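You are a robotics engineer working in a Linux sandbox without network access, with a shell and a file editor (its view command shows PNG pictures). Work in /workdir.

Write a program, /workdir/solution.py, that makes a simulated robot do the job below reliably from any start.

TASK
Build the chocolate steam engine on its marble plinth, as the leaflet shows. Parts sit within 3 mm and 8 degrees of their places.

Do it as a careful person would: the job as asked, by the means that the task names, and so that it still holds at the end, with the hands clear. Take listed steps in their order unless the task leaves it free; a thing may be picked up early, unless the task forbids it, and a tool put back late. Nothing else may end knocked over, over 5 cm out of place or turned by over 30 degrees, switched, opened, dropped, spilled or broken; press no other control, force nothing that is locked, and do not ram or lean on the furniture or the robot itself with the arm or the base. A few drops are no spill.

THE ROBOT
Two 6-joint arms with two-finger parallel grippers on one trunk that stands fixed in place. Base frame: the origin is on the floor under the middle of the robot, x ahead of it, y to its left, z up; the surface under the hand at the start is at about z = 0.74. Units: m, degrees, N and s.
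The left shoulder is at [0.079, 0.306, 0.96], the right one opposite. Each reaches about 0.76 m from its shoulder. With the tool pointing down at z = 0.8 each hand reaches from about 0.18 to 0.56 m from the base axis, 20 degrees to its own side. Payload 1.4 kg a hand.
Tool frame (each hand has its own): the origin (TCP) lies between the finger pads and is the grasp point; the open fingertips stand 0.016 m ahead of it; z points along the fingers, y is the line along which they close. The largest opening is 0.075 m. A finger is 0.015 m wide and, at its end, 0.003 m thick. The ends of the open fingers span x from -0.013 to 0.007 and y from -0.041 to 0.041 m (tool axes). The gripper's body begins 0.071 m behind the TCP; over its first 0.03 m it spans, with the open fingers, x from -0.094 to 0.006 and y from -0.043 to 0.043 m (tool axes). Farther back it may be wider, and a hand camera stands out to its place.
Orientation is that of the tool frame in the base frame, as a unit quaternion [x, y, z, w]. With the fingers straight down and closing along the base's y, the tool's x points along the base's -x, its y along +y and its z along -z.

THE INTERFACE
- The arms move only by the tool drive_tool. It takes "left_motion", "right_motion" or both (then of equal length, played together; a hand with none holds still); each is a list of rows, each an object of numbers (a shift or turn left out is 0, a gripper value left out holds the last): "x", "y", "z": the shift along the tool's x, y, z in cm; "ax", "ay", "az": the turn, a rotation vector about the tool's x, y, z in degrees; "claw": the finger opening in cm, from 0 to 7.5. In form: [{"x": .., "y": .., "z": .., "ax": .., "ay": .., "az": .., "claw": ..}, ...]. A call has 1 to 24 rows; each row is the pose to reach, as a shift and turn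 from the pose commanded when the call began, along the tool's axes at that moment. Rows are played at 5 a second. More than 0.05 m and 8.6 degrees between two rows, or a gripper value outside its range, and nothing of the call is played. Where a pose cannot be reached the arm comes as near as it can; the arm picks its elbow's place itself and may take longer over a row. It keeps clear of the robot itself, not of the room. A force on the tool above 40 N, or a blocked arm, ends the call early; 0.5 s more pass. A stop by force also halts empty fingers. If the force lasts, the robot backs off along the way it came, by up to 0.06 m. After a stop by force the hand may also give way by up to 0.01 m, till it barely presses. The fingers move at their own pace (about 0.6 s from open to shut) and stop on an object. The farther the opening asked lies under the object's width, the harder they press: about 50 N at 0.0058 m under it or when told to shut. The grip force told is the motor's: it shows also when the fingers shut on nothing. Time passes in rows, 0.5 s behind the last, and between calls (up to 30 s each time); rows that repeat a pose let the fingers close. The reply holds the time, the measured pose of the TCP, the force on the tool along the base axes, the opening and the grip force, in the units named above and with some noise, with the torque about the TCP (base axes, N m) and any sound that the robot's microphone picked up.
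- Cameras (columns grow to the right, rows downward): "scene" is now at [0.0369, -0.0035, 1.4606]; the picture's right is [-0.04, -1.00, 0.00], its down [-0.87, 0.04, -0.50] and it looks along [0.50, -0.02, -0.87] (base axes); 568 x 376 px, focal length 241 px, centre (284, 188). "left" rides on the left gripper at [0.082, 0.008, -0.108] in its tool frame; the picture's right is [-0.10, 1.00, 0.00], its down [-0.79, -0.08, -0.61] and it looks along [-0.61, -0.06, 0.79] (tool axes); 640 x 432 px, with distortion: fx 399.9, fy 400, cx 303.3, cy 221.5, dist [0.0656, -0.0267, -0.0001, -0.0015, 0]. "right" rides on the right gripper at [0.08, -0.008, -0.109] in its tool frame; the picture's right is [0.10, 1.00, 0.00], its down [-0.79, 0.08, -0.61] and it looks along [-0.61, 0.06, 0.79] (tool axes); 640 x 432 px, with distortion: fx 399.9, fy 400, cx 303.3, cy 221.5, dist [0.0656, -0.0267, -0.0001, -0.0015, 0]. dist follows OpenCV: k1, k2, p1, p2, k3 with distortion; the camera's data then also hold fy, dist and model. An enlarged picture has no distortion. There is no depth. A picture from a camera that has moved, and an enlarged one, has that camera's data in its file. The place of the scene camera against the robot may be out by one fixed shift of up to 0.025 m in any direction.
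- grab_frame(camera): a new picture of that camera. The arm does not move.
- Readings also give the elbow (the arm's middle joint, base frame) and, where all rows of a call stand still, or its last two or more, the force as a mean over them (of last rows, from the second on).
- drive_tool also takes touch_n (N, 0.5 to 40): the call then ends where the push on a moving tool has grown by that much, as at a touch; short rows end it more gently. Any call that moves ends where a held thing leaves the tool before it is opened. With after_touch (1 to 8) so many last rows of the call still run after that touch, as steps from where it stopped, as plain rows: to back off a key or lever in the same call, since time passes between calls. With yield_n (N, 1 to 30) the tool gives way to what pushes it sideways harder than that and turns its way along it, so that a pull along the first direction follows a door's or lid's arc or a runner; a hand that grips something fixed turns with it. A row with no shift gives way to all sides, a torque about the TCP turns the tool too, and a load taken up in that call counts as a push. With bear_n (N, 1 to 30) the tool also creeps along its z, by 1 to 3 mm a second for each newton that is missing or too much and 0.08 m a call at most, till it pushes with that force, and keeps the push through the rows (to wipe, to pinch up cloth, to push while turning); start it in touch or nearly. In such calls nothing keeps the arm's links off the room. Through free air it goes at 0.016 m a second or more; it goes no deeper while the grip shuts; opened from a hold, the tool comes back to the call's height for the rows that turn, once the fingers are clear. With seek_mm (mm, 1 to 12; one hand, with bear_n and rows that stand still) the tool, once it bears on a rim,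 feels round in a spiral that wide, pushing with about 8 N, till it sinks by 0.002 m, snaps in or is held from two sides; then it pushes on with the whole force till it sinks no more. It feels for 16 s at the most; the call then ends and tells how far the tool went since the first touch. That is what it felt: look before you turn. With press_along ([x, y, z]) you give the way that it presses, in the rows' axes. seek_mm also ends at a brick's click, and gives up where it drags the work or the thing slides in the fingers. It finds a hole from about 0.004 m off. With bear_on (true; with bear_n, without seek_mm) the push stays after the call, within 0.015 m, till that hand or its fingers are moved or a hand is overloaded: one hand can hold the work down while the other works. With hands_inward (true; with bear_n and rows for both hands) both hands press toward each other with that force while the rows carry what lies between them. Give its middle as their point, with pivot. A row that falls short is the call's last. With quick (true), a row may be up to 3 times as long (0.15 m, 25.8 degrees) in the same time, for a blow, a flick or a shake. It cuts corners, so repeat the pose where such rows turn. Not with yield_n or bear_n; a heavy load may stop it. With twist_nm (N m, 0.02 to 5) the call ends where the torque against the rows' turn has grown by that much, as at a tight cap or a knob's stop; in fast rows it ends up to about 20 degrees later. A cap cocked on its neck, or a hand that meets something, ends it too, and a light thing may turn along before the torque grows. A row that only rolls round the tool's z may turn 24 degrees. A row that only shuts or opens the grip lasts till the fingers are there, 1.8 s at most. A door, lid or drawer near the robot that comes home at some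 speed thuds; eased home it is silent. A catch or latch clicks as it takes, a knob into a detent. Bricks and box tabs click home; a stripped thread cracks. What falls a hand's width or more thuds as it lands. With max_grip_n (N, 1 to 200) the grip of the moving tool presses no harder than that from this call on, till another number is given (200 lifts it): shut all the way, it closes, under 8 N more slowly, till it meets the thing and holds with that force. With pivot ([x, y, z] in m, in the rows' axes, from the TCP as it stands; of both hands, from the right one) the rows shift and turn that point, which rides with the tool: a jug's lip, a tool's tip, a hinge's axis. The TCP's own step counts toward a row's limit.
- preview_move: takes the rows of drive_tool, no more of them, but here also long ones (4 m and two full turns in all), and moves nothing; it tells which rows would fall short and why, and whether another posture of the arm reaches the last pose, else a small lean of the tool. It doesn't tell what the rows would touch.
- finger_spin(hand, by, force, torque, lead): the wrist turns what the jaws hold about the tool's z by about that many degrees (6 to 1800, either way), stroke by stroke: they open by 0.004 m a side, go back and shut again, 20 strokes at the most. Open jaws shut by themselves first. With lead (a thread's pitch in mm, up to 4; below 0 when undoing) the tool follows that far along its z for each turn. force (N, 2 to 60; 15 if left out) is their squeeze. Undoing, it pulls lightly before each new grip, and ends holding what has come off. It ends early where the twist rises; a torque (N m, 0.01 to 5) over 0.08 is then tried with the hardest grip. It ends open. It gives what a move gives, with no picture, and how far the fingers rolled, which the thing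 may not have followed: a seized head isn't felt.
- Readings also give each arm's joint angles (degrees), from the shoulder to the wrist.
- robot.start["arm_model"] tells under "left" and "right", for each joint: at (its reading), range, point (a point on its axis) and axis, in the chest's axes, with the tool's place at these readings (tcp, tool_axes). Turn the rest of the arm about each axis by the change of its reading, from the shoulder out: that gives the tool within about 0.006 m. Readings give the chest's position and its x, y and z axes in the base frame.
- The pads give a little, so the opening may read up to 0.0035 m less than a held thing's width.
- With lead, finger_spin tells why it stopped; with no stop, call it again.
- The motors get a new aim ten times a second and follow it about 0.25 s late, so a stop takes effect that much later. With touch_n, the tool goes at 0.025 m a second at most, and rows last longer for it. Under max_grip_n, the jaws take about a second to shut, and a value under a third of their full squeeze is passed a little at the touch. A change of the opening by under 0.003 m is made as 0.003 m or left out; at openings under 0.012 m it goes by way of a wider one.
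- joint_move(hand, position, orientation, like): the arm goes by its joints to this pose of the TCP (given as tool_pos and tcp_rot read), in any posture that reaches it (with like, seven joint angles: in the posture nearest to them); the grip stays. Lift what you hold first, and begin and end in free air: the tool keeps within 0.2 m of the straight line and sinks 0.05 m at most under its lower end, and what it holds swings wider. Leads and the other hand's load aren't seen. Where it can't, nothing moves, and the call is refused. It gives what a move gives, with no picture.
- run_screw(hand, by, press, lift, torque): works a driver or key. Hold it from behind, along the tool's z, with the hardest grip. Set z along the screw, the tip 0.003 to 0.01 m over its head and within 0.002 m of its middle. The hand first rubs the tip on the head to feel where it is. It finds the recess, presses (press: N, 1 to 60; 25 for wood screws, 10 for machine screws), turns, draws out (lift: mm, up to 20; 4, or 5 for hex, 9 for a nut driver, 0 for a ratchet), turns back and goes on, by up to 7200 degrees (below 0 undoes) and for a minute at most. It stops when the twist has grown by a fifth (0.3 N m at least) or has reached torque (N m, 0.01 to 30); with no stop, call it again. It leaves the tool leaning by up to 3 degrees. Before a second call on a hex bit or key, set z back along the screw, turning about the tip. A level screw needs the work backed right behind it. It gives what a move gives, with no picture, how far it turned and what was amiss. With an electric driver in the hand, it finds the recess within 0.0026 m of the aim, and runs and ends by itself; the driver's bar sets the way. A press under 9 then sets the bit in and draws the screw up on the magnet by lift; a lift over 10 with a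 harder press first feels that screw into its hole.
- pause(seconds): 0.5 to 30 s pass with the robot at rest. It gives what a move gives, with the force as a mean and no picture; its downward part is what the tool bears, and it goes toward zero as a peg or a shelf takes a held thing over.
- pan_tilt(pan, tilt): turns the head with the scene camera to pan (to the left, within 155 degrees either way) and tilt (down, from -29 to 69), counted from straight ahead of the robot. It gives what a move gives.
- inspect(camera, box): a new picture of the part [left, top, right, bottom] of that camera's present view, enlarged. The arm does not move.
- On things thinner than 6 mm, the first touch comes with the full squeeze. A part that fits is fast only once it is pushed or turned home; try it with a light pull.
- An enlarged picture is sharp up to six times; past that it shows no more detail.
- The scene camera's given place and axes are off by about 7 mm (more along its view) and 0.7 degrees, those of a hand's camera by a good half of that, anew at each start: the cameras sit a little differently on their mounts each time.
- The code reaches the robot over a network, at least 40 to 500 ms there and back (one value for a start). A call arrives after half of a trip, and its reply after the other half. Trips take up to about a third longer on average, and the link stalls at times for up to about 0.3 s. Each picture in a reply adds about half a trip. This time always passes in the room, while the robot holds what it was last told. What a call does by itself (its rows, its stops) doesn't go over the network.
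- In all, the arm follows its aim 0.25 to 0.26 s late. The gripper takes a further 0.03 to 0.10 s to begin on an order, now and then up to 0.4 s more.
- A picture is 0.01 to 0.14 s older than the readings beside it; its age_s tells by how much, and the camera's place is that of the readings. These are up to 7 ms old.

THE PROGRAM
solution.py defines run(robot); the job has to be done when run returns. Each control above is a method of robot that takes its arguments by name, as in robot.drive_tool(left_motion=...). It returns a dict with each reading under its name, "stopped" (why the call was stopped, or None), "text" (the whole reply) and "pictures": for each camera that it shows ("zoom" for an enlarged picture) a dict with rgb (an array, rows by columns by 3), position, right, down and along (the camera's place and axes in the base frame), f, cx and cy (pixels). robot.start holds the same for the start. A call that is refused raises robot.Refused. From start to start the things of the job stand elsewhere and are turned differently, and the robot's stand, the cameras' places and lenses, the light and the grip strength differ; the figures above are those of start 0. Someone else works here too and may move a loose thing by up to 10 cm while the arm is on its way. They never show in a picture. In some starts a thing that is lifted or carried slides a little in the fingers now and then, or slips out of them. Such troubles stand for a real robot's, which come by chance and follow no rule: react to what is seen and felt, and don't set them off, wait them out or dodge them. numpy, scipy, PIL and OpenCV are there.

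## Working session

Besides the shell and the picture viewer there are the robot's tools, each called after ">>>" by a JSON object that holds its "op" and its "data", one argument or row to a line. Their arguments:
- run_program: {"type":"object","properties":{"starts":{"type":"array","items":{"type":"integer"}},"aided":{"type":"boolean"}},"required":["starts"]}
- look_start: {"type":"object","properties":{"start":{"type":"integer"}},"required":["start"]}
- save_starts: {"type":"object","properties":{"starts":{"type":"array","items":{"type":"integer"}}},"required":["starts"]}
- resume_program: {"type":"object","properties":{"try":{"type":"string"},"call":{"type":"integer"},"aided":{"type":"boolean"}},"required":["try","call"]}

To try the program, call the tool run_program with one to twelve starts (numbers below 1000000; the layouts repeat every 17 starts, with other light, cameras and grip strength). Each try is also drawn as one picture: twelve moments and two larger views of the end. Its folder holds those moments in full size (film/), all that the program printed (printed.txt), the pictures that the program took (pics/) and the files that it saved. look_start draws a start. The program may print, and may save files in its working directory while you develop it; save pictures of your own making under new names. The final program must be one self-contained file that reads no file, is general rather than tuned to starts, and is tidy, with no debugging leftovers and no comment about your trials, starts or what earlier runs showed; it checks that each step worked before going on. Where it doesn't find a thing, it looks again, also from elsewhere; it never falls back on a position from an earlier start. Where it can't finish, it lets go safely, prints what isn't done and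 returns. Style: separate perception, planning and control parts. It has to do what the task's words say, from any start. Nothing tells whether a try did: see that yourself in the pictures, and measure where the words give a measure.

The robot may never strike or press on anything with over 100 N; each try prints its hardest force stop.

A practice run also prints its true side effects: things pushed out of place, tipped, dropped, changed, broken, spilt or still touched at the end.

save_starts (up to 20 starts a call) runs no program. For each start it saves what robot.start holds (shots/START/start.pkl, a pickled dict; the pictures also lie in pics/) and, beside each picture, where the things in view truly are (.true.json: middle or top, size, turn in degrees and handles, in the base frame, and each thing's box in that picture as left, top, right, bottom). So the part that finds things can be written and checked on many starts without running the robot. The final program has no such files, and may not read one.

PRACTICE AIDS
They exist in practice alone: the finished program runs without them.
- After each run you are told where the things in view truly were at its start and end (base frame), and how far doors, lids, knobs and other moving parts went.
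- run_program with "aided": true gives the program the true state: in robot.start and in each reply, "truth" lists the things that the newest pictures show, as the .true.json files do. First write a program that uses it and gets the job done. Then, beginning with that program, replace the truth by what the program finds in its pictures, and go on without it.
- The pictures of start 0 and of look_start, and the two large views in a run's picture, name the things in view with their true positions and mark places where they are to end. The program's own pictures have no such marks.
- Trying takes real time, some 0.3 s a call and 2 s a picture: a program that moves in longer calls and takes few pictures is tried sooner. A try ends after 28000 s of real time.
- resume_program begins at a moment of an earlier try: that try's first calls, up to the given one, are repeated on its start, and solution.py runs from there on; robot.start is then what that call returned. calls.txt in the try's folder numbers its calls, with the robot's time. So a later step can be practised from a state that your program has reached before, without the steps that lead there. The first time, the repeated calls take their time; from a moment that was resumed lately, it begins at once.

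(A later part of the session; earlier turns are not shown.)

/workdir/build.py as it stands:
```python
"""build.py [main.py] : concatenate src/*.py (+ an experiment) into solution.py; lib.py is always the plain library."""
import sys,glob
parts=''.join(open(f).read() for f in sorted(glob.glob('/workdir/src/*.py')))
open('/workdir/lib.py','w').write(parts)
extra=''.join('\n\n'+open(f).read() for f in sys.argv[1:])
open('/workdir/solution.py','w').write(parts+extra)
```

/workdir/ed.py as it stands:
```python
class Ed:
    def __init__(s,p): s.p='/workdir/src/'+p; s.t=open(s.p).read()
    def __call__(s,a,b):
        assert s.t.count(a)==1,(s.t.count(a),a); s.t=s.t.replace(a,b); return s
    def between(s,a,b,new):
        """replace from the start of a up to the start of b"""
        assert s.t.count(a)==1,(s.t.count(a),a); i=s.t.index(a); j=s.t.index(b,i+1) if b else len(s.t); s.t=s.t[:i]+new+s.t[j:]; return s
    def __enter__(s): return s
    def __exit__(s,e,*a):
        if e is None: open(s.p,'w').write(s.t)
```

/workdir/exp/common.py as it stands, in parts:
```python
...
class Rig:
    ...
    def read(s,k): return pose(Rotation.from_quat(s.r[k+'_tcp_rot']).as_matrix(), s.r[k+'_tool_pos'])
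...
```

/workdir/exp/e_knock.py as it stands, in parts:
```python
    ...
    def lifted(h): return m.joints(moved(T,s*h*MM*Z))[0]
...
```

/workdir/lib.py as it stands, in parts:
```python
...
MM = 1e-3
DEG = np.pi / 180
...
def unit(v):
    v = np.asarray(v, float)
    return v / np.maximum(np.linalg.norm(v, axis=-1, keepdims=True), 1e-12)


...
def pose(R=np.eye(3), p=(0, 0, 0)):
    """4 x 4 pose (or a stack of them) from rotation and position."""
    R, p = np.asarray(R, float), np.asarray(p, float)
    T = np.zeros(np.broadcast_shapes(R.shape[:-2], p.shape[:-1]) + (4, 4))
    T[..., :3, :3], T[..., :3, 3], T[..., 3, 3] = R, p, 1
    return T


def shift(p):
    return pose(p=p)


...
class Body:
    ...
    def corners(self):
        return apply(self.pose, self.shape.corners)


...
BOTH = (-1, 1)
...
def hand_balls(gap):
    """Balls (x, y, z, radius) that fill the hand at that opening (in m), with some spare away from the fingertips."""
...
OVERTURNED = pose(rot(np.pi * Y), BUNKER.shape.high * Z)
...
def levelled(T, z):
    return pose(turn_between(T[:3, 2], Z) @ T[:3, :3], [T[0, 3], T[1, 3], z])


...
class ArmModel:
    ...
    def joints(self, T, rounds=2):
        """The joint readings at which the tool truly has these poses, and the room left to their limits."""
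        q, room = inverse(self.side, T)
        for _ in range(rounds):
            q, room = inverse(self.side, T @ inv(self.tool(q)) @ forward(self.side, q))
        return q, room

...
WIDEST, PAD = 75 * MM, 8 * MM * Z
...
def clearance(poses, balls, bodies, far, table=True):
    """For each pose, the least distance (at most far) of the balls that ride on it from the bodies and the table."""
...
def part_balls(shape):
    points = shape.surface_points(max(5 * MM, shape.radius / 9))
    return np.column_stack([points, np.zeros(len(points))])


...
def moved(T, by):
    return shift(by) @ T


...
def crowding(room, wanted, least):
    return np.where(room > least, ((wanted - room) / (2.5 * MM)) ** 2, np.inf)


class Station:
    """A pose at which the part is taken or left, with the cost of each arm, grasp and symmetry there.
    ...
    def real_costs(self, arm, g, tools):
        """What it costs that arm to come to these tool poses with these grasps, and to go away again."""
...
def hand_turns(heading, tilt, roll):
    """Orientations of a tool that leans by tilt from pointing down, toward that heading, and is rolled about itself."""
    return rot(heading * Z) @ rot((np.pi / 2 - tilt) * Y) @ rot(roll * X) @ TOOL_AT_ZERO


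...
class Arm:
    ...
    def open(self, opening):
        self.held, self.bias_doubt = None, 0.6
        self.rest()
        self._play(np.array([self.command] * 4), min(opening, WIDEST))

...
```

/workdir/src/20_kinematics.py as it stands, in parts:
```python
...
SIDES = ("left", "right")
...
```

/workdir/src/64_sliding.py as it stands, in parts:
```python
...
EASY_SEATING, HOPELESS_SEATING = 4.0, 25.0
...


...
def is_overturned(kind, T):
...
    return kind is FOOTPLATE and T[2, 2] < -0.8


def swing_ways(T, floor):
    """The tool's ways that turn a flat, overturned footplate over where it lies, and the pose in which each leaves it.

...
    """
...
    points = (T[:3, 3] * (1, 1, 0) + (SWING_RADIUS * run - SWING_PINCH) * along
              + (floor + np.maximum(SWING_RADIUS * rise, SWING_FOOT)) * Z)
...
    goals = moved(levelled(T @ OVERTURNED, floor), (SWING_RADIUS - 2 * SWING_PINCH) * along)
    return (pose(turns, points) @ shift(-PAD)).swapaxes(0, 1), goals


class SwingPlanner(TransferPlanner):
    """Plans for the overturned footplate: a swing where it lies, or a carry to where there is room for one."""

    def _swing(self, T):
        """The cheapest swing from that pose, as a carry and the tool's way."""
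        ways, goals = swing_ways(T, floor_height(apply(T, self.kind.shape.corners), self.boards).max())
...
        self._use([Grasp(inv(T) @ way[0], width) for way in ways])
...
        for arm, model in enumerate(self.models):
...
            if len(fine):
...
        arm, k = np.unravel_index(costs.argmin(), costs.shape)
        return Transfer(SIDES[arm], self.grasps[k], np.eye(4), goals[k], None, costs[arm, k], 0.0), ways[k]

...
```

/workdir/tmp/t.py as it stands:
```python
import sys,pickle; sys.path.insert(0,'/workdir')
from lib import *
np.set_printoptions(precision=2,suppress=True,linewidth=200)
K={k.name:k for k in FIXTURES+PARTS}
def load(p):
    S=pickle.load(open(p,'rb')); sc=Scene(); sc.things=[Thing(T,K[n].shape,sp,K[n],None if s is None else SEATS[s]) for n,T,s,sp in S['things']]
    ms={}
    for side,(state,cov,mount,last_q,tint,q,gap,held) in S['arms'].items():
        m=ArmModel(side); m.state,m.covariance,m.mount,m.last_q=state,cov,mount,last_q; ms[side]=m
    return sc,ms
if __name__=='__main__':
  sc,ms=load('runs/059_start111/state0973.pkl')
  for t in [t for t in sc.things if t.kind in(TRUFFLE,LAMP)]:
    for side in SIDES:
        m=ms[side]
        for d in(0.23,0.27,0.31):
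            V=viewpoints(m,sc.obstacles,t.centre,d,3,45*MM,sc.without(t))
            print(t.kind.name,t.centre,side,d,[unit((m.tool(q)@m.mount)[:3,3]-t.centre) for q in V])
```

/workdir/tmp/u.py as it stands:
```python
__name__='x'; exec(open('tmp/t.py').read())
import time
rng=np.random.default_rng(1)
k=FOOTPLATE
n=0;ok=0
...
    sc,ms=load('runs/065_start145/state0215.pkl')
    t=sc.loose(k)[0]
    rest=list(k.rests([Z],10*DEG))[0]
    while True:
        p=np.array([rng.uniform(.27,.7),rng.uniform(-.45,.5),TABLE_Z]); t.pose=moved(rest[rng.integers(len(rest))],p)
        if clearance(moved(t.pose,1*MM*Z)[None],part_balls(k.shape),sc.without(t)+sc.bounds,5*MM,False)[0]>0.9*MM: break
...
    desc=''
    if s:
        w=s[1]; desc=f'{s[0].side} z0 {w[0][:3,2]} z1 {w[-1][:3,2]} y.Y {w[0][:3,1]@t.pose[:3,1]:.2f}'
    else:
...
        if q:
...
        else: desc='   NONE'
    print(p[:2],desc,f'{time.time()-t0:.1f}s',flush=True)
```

```bash
cd /workdir; cat > tmp/e.py <<'EOF'
exec(open('/workdir/ed.py').read())
with Ed('64_sliding.py') as R:
    R("SWING_PINCH, SWING_RADIUS, SWING_FOOT, SWING_N = 81 * MM, 182 * MM, 10.5 * MM, 4\n",
      "SWING_PINCH, SWING_RADIUS, SWING_FOOT, SWING_LEAN, SWING_N = 66 * MM, 167 * MM, 10.5 * MM, 112 * DEG, 18\n")
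    R('"""Whether this is the footplate on its back, from which no firm grasp can bring it onto its foot."""',
      '"""Whether this is the footplate on its back, from which no chain of carries brings it onto its foot."""')
    R.between("def swing_ways(T, floor):","class SwingPlanner",'''def swing_ways(T, floor):
    """The tool's ways that turn a flat, overturned footplate over where it lies, and the pose in which each leaves it.

    It is pinched near one end and lifted. The tool leans back till the other end has swung past the upright, and goes
    down in an arc round that end, so that the table turns it the rest of the way between the pads.
    """
    end, first, last, roll = np.reshape(np.meshgrid(BOTH, np.arange(5, 46, 10) * DEG, np.array([-10, -25, -40]) * DEG,
                                                    (0, np.pi)), (4, -1, 1))
    along, top = -end * unit(T[:3, 0] * (1, 1, 0)), 1.15
    up = [(0, rise, 0, 0) for rise in np.linspace(0, top, 4)] + [(0, top, back, 0) for back in np.arange(1, 7) / 6]
    down = [(np.sin(angle * DEG), np.cos(angle * DEG), 1, max(angle / 60 - 0.5, 0)) for angle in range(20, 91, 10)]
    run, rise, back, upright = np.transpose(up + down)[..., None, None]
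    points = (T[:3, 3] * (1, 1, 0) + (SWING_RADIUS * run - SWING_PINCH) * along
              + (floor + np.maximum(SWING_RADIUS * rise, SWING_FOOT)) * Z)
    lean = (1 - upright) * (first - back * SWING_LEAN) + upright * last
    turns = hand_turns(np.arctan2(along[:, 1:2], along[:, :1]), lean, roll)
    goals = moved(levelled(T @ OVERTURNED, floor), (SWING_RADIUS - 2 * SWING_PINCH) * along)
    return (pose(turns, points) @ shift(-PAD)).swapaxes(0, 1), goals


''')
    R.between("        station, costs = Station(self, T, source=True)","        arm, k = np.unravel_index(costs.argmin()",'''        station, costs = Station(self, T, source=True), np.full((len(SIDES), len(ways)), np.inf)
        for arm, model in enumerate(self.models):
            q, room = model.joints(ways, 1)
            room = np.minimum(room, 80 * DEG - np.abs(q[..., 4])).min(1)
            fine = np.flatnonzero((room > 3 * DEG) & (np.abs(np.diff(q, axis=1)).max((1, 2)) < 90 * DEG))
            if len(fine):
                clear = clearance(ways[fine, 1:-1], hand_balls(width), self.obstacles, 10 * MM).min(1)
                costs[arm, fine] = (5 * np.maximum(1 - room[fine] / (15 * DEG), 0) ** 2 + crowding(clear, 10 * MM, 0)
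                                    + sum(station.real_costs(arm, fine, ways[fine, k]) for k in (0, -1)))
        costs[:, clearance(moved(goals, 4 * MM * Z), part_balls(self.kind.shape), self.obstacles, MM, False) < 0] = np.inf
''')
    R("        width, each = np.ptp(self.kind.shape.corners[:, 1]), np.arange(len(ways))\n","        width = np.ptp(self.kind.shape.corners[:, 1])\n")
EOF
python3 tmp/e.py; python3 build.py; sed -i 's/range(14)/range(24)/' tmp/u.py;  timeout 560 python3 -c "exec(open('tmp/u.py').read())" | cut -c1-100; grep -n "def joint_limits" -B6 -A6 src/20_kinematics.py
```

```text
[0.34 0.47]    NONE 1.0s
[ 0.66 -0.41]    NONE 1.6s
[0.33 0.33]    NONE 0.7s
[0.31 0.36]    NONE 0.8s
[ 0.39 -0.44]    NONE 0.8s
[0.36 0.34]    NONE 0.7s
[0.3  0.33]    NONE 0.8s
[ 0.27 -0.2 ]    NONE 0.8s
[ 0.33 -0.09]    NONE 0.8s
[0.3  0.01]    NONE 0.7s
[ 0.68 -0.07]    NONE 0.7s
[ 0.66 -0.43]    NONE 0.7s
[0.3  0.46]    NONE 0.7s
[0.34 0.45]    NONE 0.7s
[ 0.32 -0.11]    NONE 0.7s
[0.28 0.33]    NONE 0.7s
[ 0.65 -0.05]    NONE 0.8s
[0.31 0.43]    NONE 0.7s
[ 0.34 -0.43]    NONE 0.8s
[ 0.3  -0.29]    NONE 0.7s
[0.68 0.17]    NONE 0.8s
[0.39 0.42]    NONE 0.7s
[ 0.69 -0.26]    NONE 0.8s
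[ 0.69 -0.29]    NONE 0.8s
18-
19-
20-def nearer_side(point):
21-    return min(SIDES, key=lambda side: np.linalg.norm(point - ARM_BASE[side]))
22-
23-
24:def joint_limits(margin):
25-    """The least and greatest joint angles that keep this margin from the stops, and twice it from a straight elbow."""
26-    return np.where(np.arange(6) == 2, BENT_ELBOW + 2 * margin, JOINT_LOW + margin), JOINT_HIGH - margin
27-
28-
29-def within_limits(q, margin):
30-    """Joint angles brought within these limits; an elbow that is too straight is bent with the hand kept in place."""
```

```bash
cd /workdir && ls && ls src old | head -80 && wc -l src/* solution.py old/final_066.py && diff -r old/src_c19 src | head -400
```

```text
L.sh
S.sh
adjust.py
brief.sh
build.py
colfit.py
dev.py
dimfit.py
dims.json
dry.sh
ed.py
endviews.sh
exp
finger.json
grid.py
lib.py
mk_swing.sh
models0.py
mont.py
old
pics
rec.py
runs
shots
show.py
sim.py
solution.py
src
start0
tmp
old:
dev0.py
final_066.py
lib0.py
src_c10
src_c12
src_c14
src_c15
src_c16
src_c17
src_c18
src_c19
src_c4
src_c5
src_c6
src_c7
src_c8
src_c9

src:
10_geometry.py
20_kinematics.py
30_solids.py
40_catalogue.py
50_pictures.py
52_fitting.py
54_finding.py
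56_scene.py
60_grasping.py
62_paths.py
64_sliding.py
70_control.py
80_task.py
    89 src/10_geometry.py
    77 src/20_kinematics.py
   170 src/30_solids.py
   298 src/40_catalogue.py
   189 src/50_pictures.py
   190 src/52_fitting.py
   222 src/54_finding.py
   402 src/56_scene.py
   403 src/60_grasping.py
   106 src/62_paths.py
   139 src/64_sliding.py
   326 src/70_control.py
   666 src/80_task.py
  3277 solution.py
  3188 old/final_066.py
  9742 total
diff -r old/src_c19/64_sliding.py src/64_sliding.py
4c4
< # Planning: sliding things to where the arms can work on them
---
> # Planning: sliding things to where the arms can work on them, and turning the footplate over
9a10
> SWING_PINCH, SWING_RADIUS, SWING_FOOT, SWING_LEAN, SWING_N = 66 * MM, 167 * MM, 10.5 * MM, 112 * DEG, 18
47c48,49
<     return (tools[best], shares[length] * pull) if fine.any() else None
---
>     stays_on = (thing.corners + pull)[:, 0].min() > NEAREST + 80 * MM
>     return (tools[best], shares[length] * pull) if fine.any() and stays_on else None
77a80,139
> 
> 
> def is_overturned(kind, T):
>     """Whether this is the footplate on its back, from which no chain of carries brings it onto its foot."""
>     return kind is FOOTPLATE and T[2, 2] < -0.8
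> 
> 
> def swing_ways(T, floor):
>     """The tool's ways that turn a flat, overturned footplate over where it lies, and the pose in which each leaves it.
> 
>     It is pinched near one end and lifted. The tool leans back till the other end has swung past the upright, and goes
>     down in an arc round that end, so that the table turns it the rest of the way between the pads.
>     """
>     end, first, last, roll = np.reshape(np.meshgrid(BOTH, np.arange(5, 46, 10) * DEG, np.array([-10, -25, -40]) * DEG,
>                                                     (0, np.pi)), (4, -1, 1))
>     along, top = -end * unit(T[:3, 0] * (1, 1, 0)), 1.15
>     up = [(0, rise, 0, 0) for rise in np.linspace(0, top, 4)] + [(0, top, back, 0) for back in np.arange(1, 7) / 6]
>     down = [(np.sin(angle * DEG), np.cos(angle * DEG), 1, max(angle / 60 - 0.5, 0)) for angle in range(20, 91, 10)]
>     run, rise, back, upright = np.transpose(up + down)[..., None, None]
>     points = (T[:3, 3] * (1, 1, 0) + (SWING_RADIUS * run - SWING_PINCH) * along
>               + (floor + np.maximum(SWING_RADIUS * rise, SWING_FOOT)) * Z)
>     lean = (1 - upright) * (first - back * SWING_LEAN) + upright * last
>     turns = hand_turns(np.arctan2(along[:, 1:2], along[:, :1]), lean, roll)
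>     goals = moved(levelled(T @ OVERTURNED, floor), (SWING_RADIUS - 2 * SWING_PINCH) * along)
>     return (pose(turns, points) @ shift(-PAD)).swapaxes(0, 1), goals
> 
> 
> class SwingPlanner(TransferPlanner):
>     """Plans for the overturned footplate: a swing where it lies, or a carry to where there is room for one."""
> 
>     def _swing(self, T):
>         """The cheapest swing from that pose, as a carry and the tool's way."""
>         ways, goals = swing_ways(T, floor_height(apply(T, self.kind.shape.corners), self.boards).max())
>         width = np.ptp(self.kind.shape.corners[:, 1])
>         self._use([Grasp(inv(T) @ way[0], width) for way in ways])
>         station, costs = Station(self, T, source=True), np.full((len(SIDES), len(ways)), np.inf)
>         for arm, model in enumerate(self.models):
>             q, room = model.joints(ways, 1)
>             room = np.minimum(room, 80 * DEG - np.abs(q[..., 4])).min(1)
>             fine = np.flatnonzero((room > 3 * DEG) & (np.abs(np.diff(q, axis=1)).max((1, 2)) < 90 * DEG))
>             if len(fine):
>                 clear = clearance(ways[fine, 1:-1], hand_balls(width), self.obstacles, 10 * MM).min(1)
>                 costs[arm, fine] = (5 * np.maximum(1 - room[fine] / (15 * DEG), 0) ** 2 + crowding(clear, 10 * MM, 0)
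>                                     + sum(station.real_costs(arm, fine, ways[fine, k]) for k in (0, -1)))
>         costs[:, clearance(moved(goals, 4 * MM * Z), part_balls(self.kind.shape), self.obstacles, MM, False) < 0] = np.inf
>         arm, k = np.unravel_index(costs.argmin(), costs.shape)
>         return Transfer(SIDES[arm], self.grasps[k], np.eye(4), goals[k], None, costs[arm, k], 0.0), ways[k]
> 
>     def _table_stations(self, rests):
>         stations, grasps = super()._table_stations(rests[rests[:, 2, 2] < -0.9]), self.grasps
>         for station in stations:
>             station.fee += self._swing(station.pose)[0].cost
>         self._use(grasps)
>         return stations
> 
>     def plan_swing(self):
>         """The carry and the tool's way that turn it over where it lies, or None."""
>         transfer, way = self._swing(self.thing.pose)
>         flat = self.thing.pose[2, 2] < -0.997 and not np.ptp(floor_height(self.thing.corners, self.boards))
>         return (transfer, way) if flat and not self.aloft and transfer.cost < 20 else None
diff -r old/src_c19/70_control.py src/70_control.py
216a217,220
>     def trace(self, poses, stride=10 * MM, **options):
>         """Go through these true poses."""
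>         self._follow(np.vstack([self.q, self._joints(poses)]), stride, **options)
> 
219c223
<         self._follow(np.vstack([self.q, self._joints(blend(self.tool, goal, np.arange(1, 9) / 8))]), stride, **options)
---
>         self.trace(blend(self.tool, goal, np.arange(1, 9) / 8), stride, **options)
diff -r old/src_c19/80_task.py src/80_task.py
270,271c270,273
<         return TransferPlanner(self.scene, self.models, thing, seats, self.failures, self.active and self.active.side,
<                                self.detours)
---
>         history = self.failures, self.active and self.active.side, self.detours
>         if is_overturned(thing.kind, thing.pose if thing in self.scene.things else self.origin):
>             return SwingPlanner(self.scene, self.models, thing, [], *history)
>         return TransferPlanner(self.scene, self.models, thing, seats, *history)
339c341
<             self.close_on(arm, thing, transfer)
---
>             self.close_on(arm, thing, transfer, thing.kind.grip_n)
413c415
<     def close_on(self, arm, thing, transfer):
---
>     def close_on(self, arm, thing, transfer, force):
415c417
<         force, width, leeway = thing.kind.grip_n, transfer.grasp.width, (1.5 if transfer.grasp.risk < 0.5 else 1) * MM
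---
>         width, leeway = transfer.grasp.width, (1.5 if transfer.grasp.risk < 0.5 else 1) * MM
422,425c424,425
<     def take(self, thing, transfer):
<         """Pick a loose part up."""
<         transfer = self.hover_over(thing, transfer)
<         arm = self.active
---
>     def seize(self, arm, thing, transfer, force):
>         """From over a loose part, bring the fingers round it and shut them."""
433c433,439
<             self.close_on(arm, thing, transfer)
---
>             self.close_on(arm, thing, transfer, force)
> 
>     def take(self, thing, transfer):
>         """Pick a loose part up."""
>         transfer = self.hover_over(thing, transfer)
>         arm = self.active
>         self.seize(arm, thing, transfer, thing.kind.grip_n)
439a446,459
>     def turn_over(self, thing, transfer, way):
>         """Let the overturned footplate swing between the pads, and lay it down on its foot."""
>         arm = self.use(transfer.side)
>         arm.travel(arm.model.joints(drawn_back(way[0], HOVER))[0], transfer.grasp.opening)
>         if not self.watcher.follow(arm, thing):
>             raise SceneChanged(f"the {thing.kind.name} has moved")
>         self.seize(arm, thing, transfer, SWING_N)
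>         arm.trace(moved(way[1:], (arm.tool - way[0])[:3, 3]))
>         thing.pose = transfer.goal
>         arm.open(WIDEST)
>         arm.line(drawn_back(arm.tool, HOVER))
>         self.watcher.examine(arm, thing)
>         self.count_detour(thing.kind)
> 
441c461
<         """Pick the next part up or, if a close look shows that it lies too far out for that, drag it nearer."""
---
>         """Pick the next part up or, if a close look shows that it needs it, turn it over or drag it nearer."""
443c463
<         if transfer is None or is_precarious(thing, transfer):
---
>         if transfer is None or is_precarious(thing, transfer) or is_overturned(thing.kind, thing.pose):
445a466,467
>             if is_overturned(thing.kind, thing.pose) and (swing := self.planner(thing).plan_swing()):
>                 return self.turn_over(thing, *swing)
603c625,626
<             arm.line(moved(arm.tool, 25 * MM * Z) if arm.held else drawn_back(arm.tool, 35 * MM))
---
>             with contextlib.suppress(Trouble):
>                 arm.line(moved(arm.tool, 25 * MM * Z) if arm.held else drawn_back(arm.tool, 35 * MM))
```

```bash
cd /workdir && cat tmp/u.py && cat mk_swing.sh && cat exp/swing_dbg.py exp/swing_test.py
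```

```text
__name__='x'; exec(open('tmp/t.py').read())
import time
rng=np.random.default_rng(1)
k=FOOTPLATE
n=0;ok=0
for trial in range(24):
    sc,ms=load('runs/065_start145/state0215.pkl')
    t=sc.loose(k)[0]
    rest=list(k.rests([Z],10*DEG))[0]
    while True:
        p=np.array([rng.uniform(.27,.7),rng.uniform(-.45,.5),TABLE_Z]); t.pose=moved(rest[rng.integers(len(rest))],p)
        if clearance(moved(t.pose,1*MM*Z)[None],part_balls(k.shape),sc.without(t)+sc.bounds,5*MM,False)[0]>0.9*MM: break
    pl=SwingPlanner(sc,list(ms.values()),t,[]); t0=time.time(); s=pl.plan_swing()
    desc=''
    if s:
        w=s[1]; desc=f'{s[0].side} z0 {w[0][:3,2]} z1 {w[-1][:3,2]} y.Y {w[0][:3,1]@t.pose[:3,1]:.2f}'
    else:
        pl=SwingPlanner(sc,list(ms.values()),t,[]); q=pl.plan()
        if q:
            t.pose=q.goal; desc=f'   PRE cost {q.cost:.1f} to {q.goal[:3,3]} up {q.goal[2,2]:.1f} then {bool(SwingPlanner(sc,list(ms.values()),t,[]).plan_swing())}'
        else: desc='   NONE'
    print(p[:2],desc,f'{time.time()-t0:.1f}s',flush=True)
cd /workdir; python3 build.py exp/dbg.py exp/few.py exp/swing_dbg.py exp/swing_test.py "$@"
sed -i 's/rests\[rests\[:, 2, 2\] < -0.9\]/rests[np.abs(rests[:, 2, 2]) > 0.9]/; s/self.thing.pose\[2, 2\] < -0.997/abs(self.thing.pose[2, 2]) > 0.997/' solution.py
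# ---- development add-on: pictures along the swing, and stop once the footplate is seated
_SW=[0]
@wrap(Builder,'turn_over')
def _(old,self,t,tr,way):
    log('SWING',tr.side,tstr(t.pose),tstr(way[0]),'->',tstr(way[-1]),'goal',tstr(tr.goal)); old(self,t,tr,way); log('SWUNG',tstr(t.pose))
@wrap(Arm,'trace')
def _(old,self,poses,*a,**k):
    if len(poses)==8 or not STEPWISE: return old(self,poses,*a,**k)
    for part in np.split(poses,[2,4,5,7,9,11]):
        old(self,part,*a,**k); _SW[0]+=1; self.rig.call('pause',seconds=0.5)
        log('  swing',tstr(self.tool),'miss',self.miss(part[-1])[0]*1e3,'gap',self.gap,self._read('grasp_force'),_F(self))
        p=self.rig.call('grab_frame',camera=self.side)['pictures'][self.side]['rgb']
        cv2.imwrite(f'swing{_SW[0]:02d}.png',np.asarray(p)[...,::-1])
STEPWISE=True
del STEPS[2:]
# ---- development add-on: turn the footplate onto its back and over again, several times
FLIPS=[6]; MOST_DETOURS=40
STEPS[:]=[[SEATS[3]]]
def is_overturned(kind,T): return kind is FOOTPLATE and (T[2,2]<-0.8 or FLIPS[0]>0)
_sw=swing_ways
def swing_ways(T,floor):
    if T[2,2]<0: return _sw(T,floor)
    w,g=_sw(T@pose(rot(np.pi*X)),floor); w[:,0,2,3]-=2.3*MM; w[:,-1,2,3]+=4*MM
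    return w,moved(g@pose(rot(np.pi*X)),16*MM*Z)
@wrap(Builder,'turn_over')
def _(old,self,t,tr,way):
    FLIPS[0]-=1; self.detours=0; old(self,t,tr,way)
@wrap(Watcher,'inspect_engine')
def _(old,self,arm): pass
@wrap(Builder,'__init__')
def _(old,self,robot): old(self,robot); self.sited=True
@wrap(Arm,'trace')
def _(old,self,poses,*a,**k):
    n=_CALLS[0]; old(self,poses,*a,**k)
    if len(poses)!=8: log('  swing end miss',self.miss(poses[-1])[0]*1e3,self._read('grasp_force'),_F(self))
```

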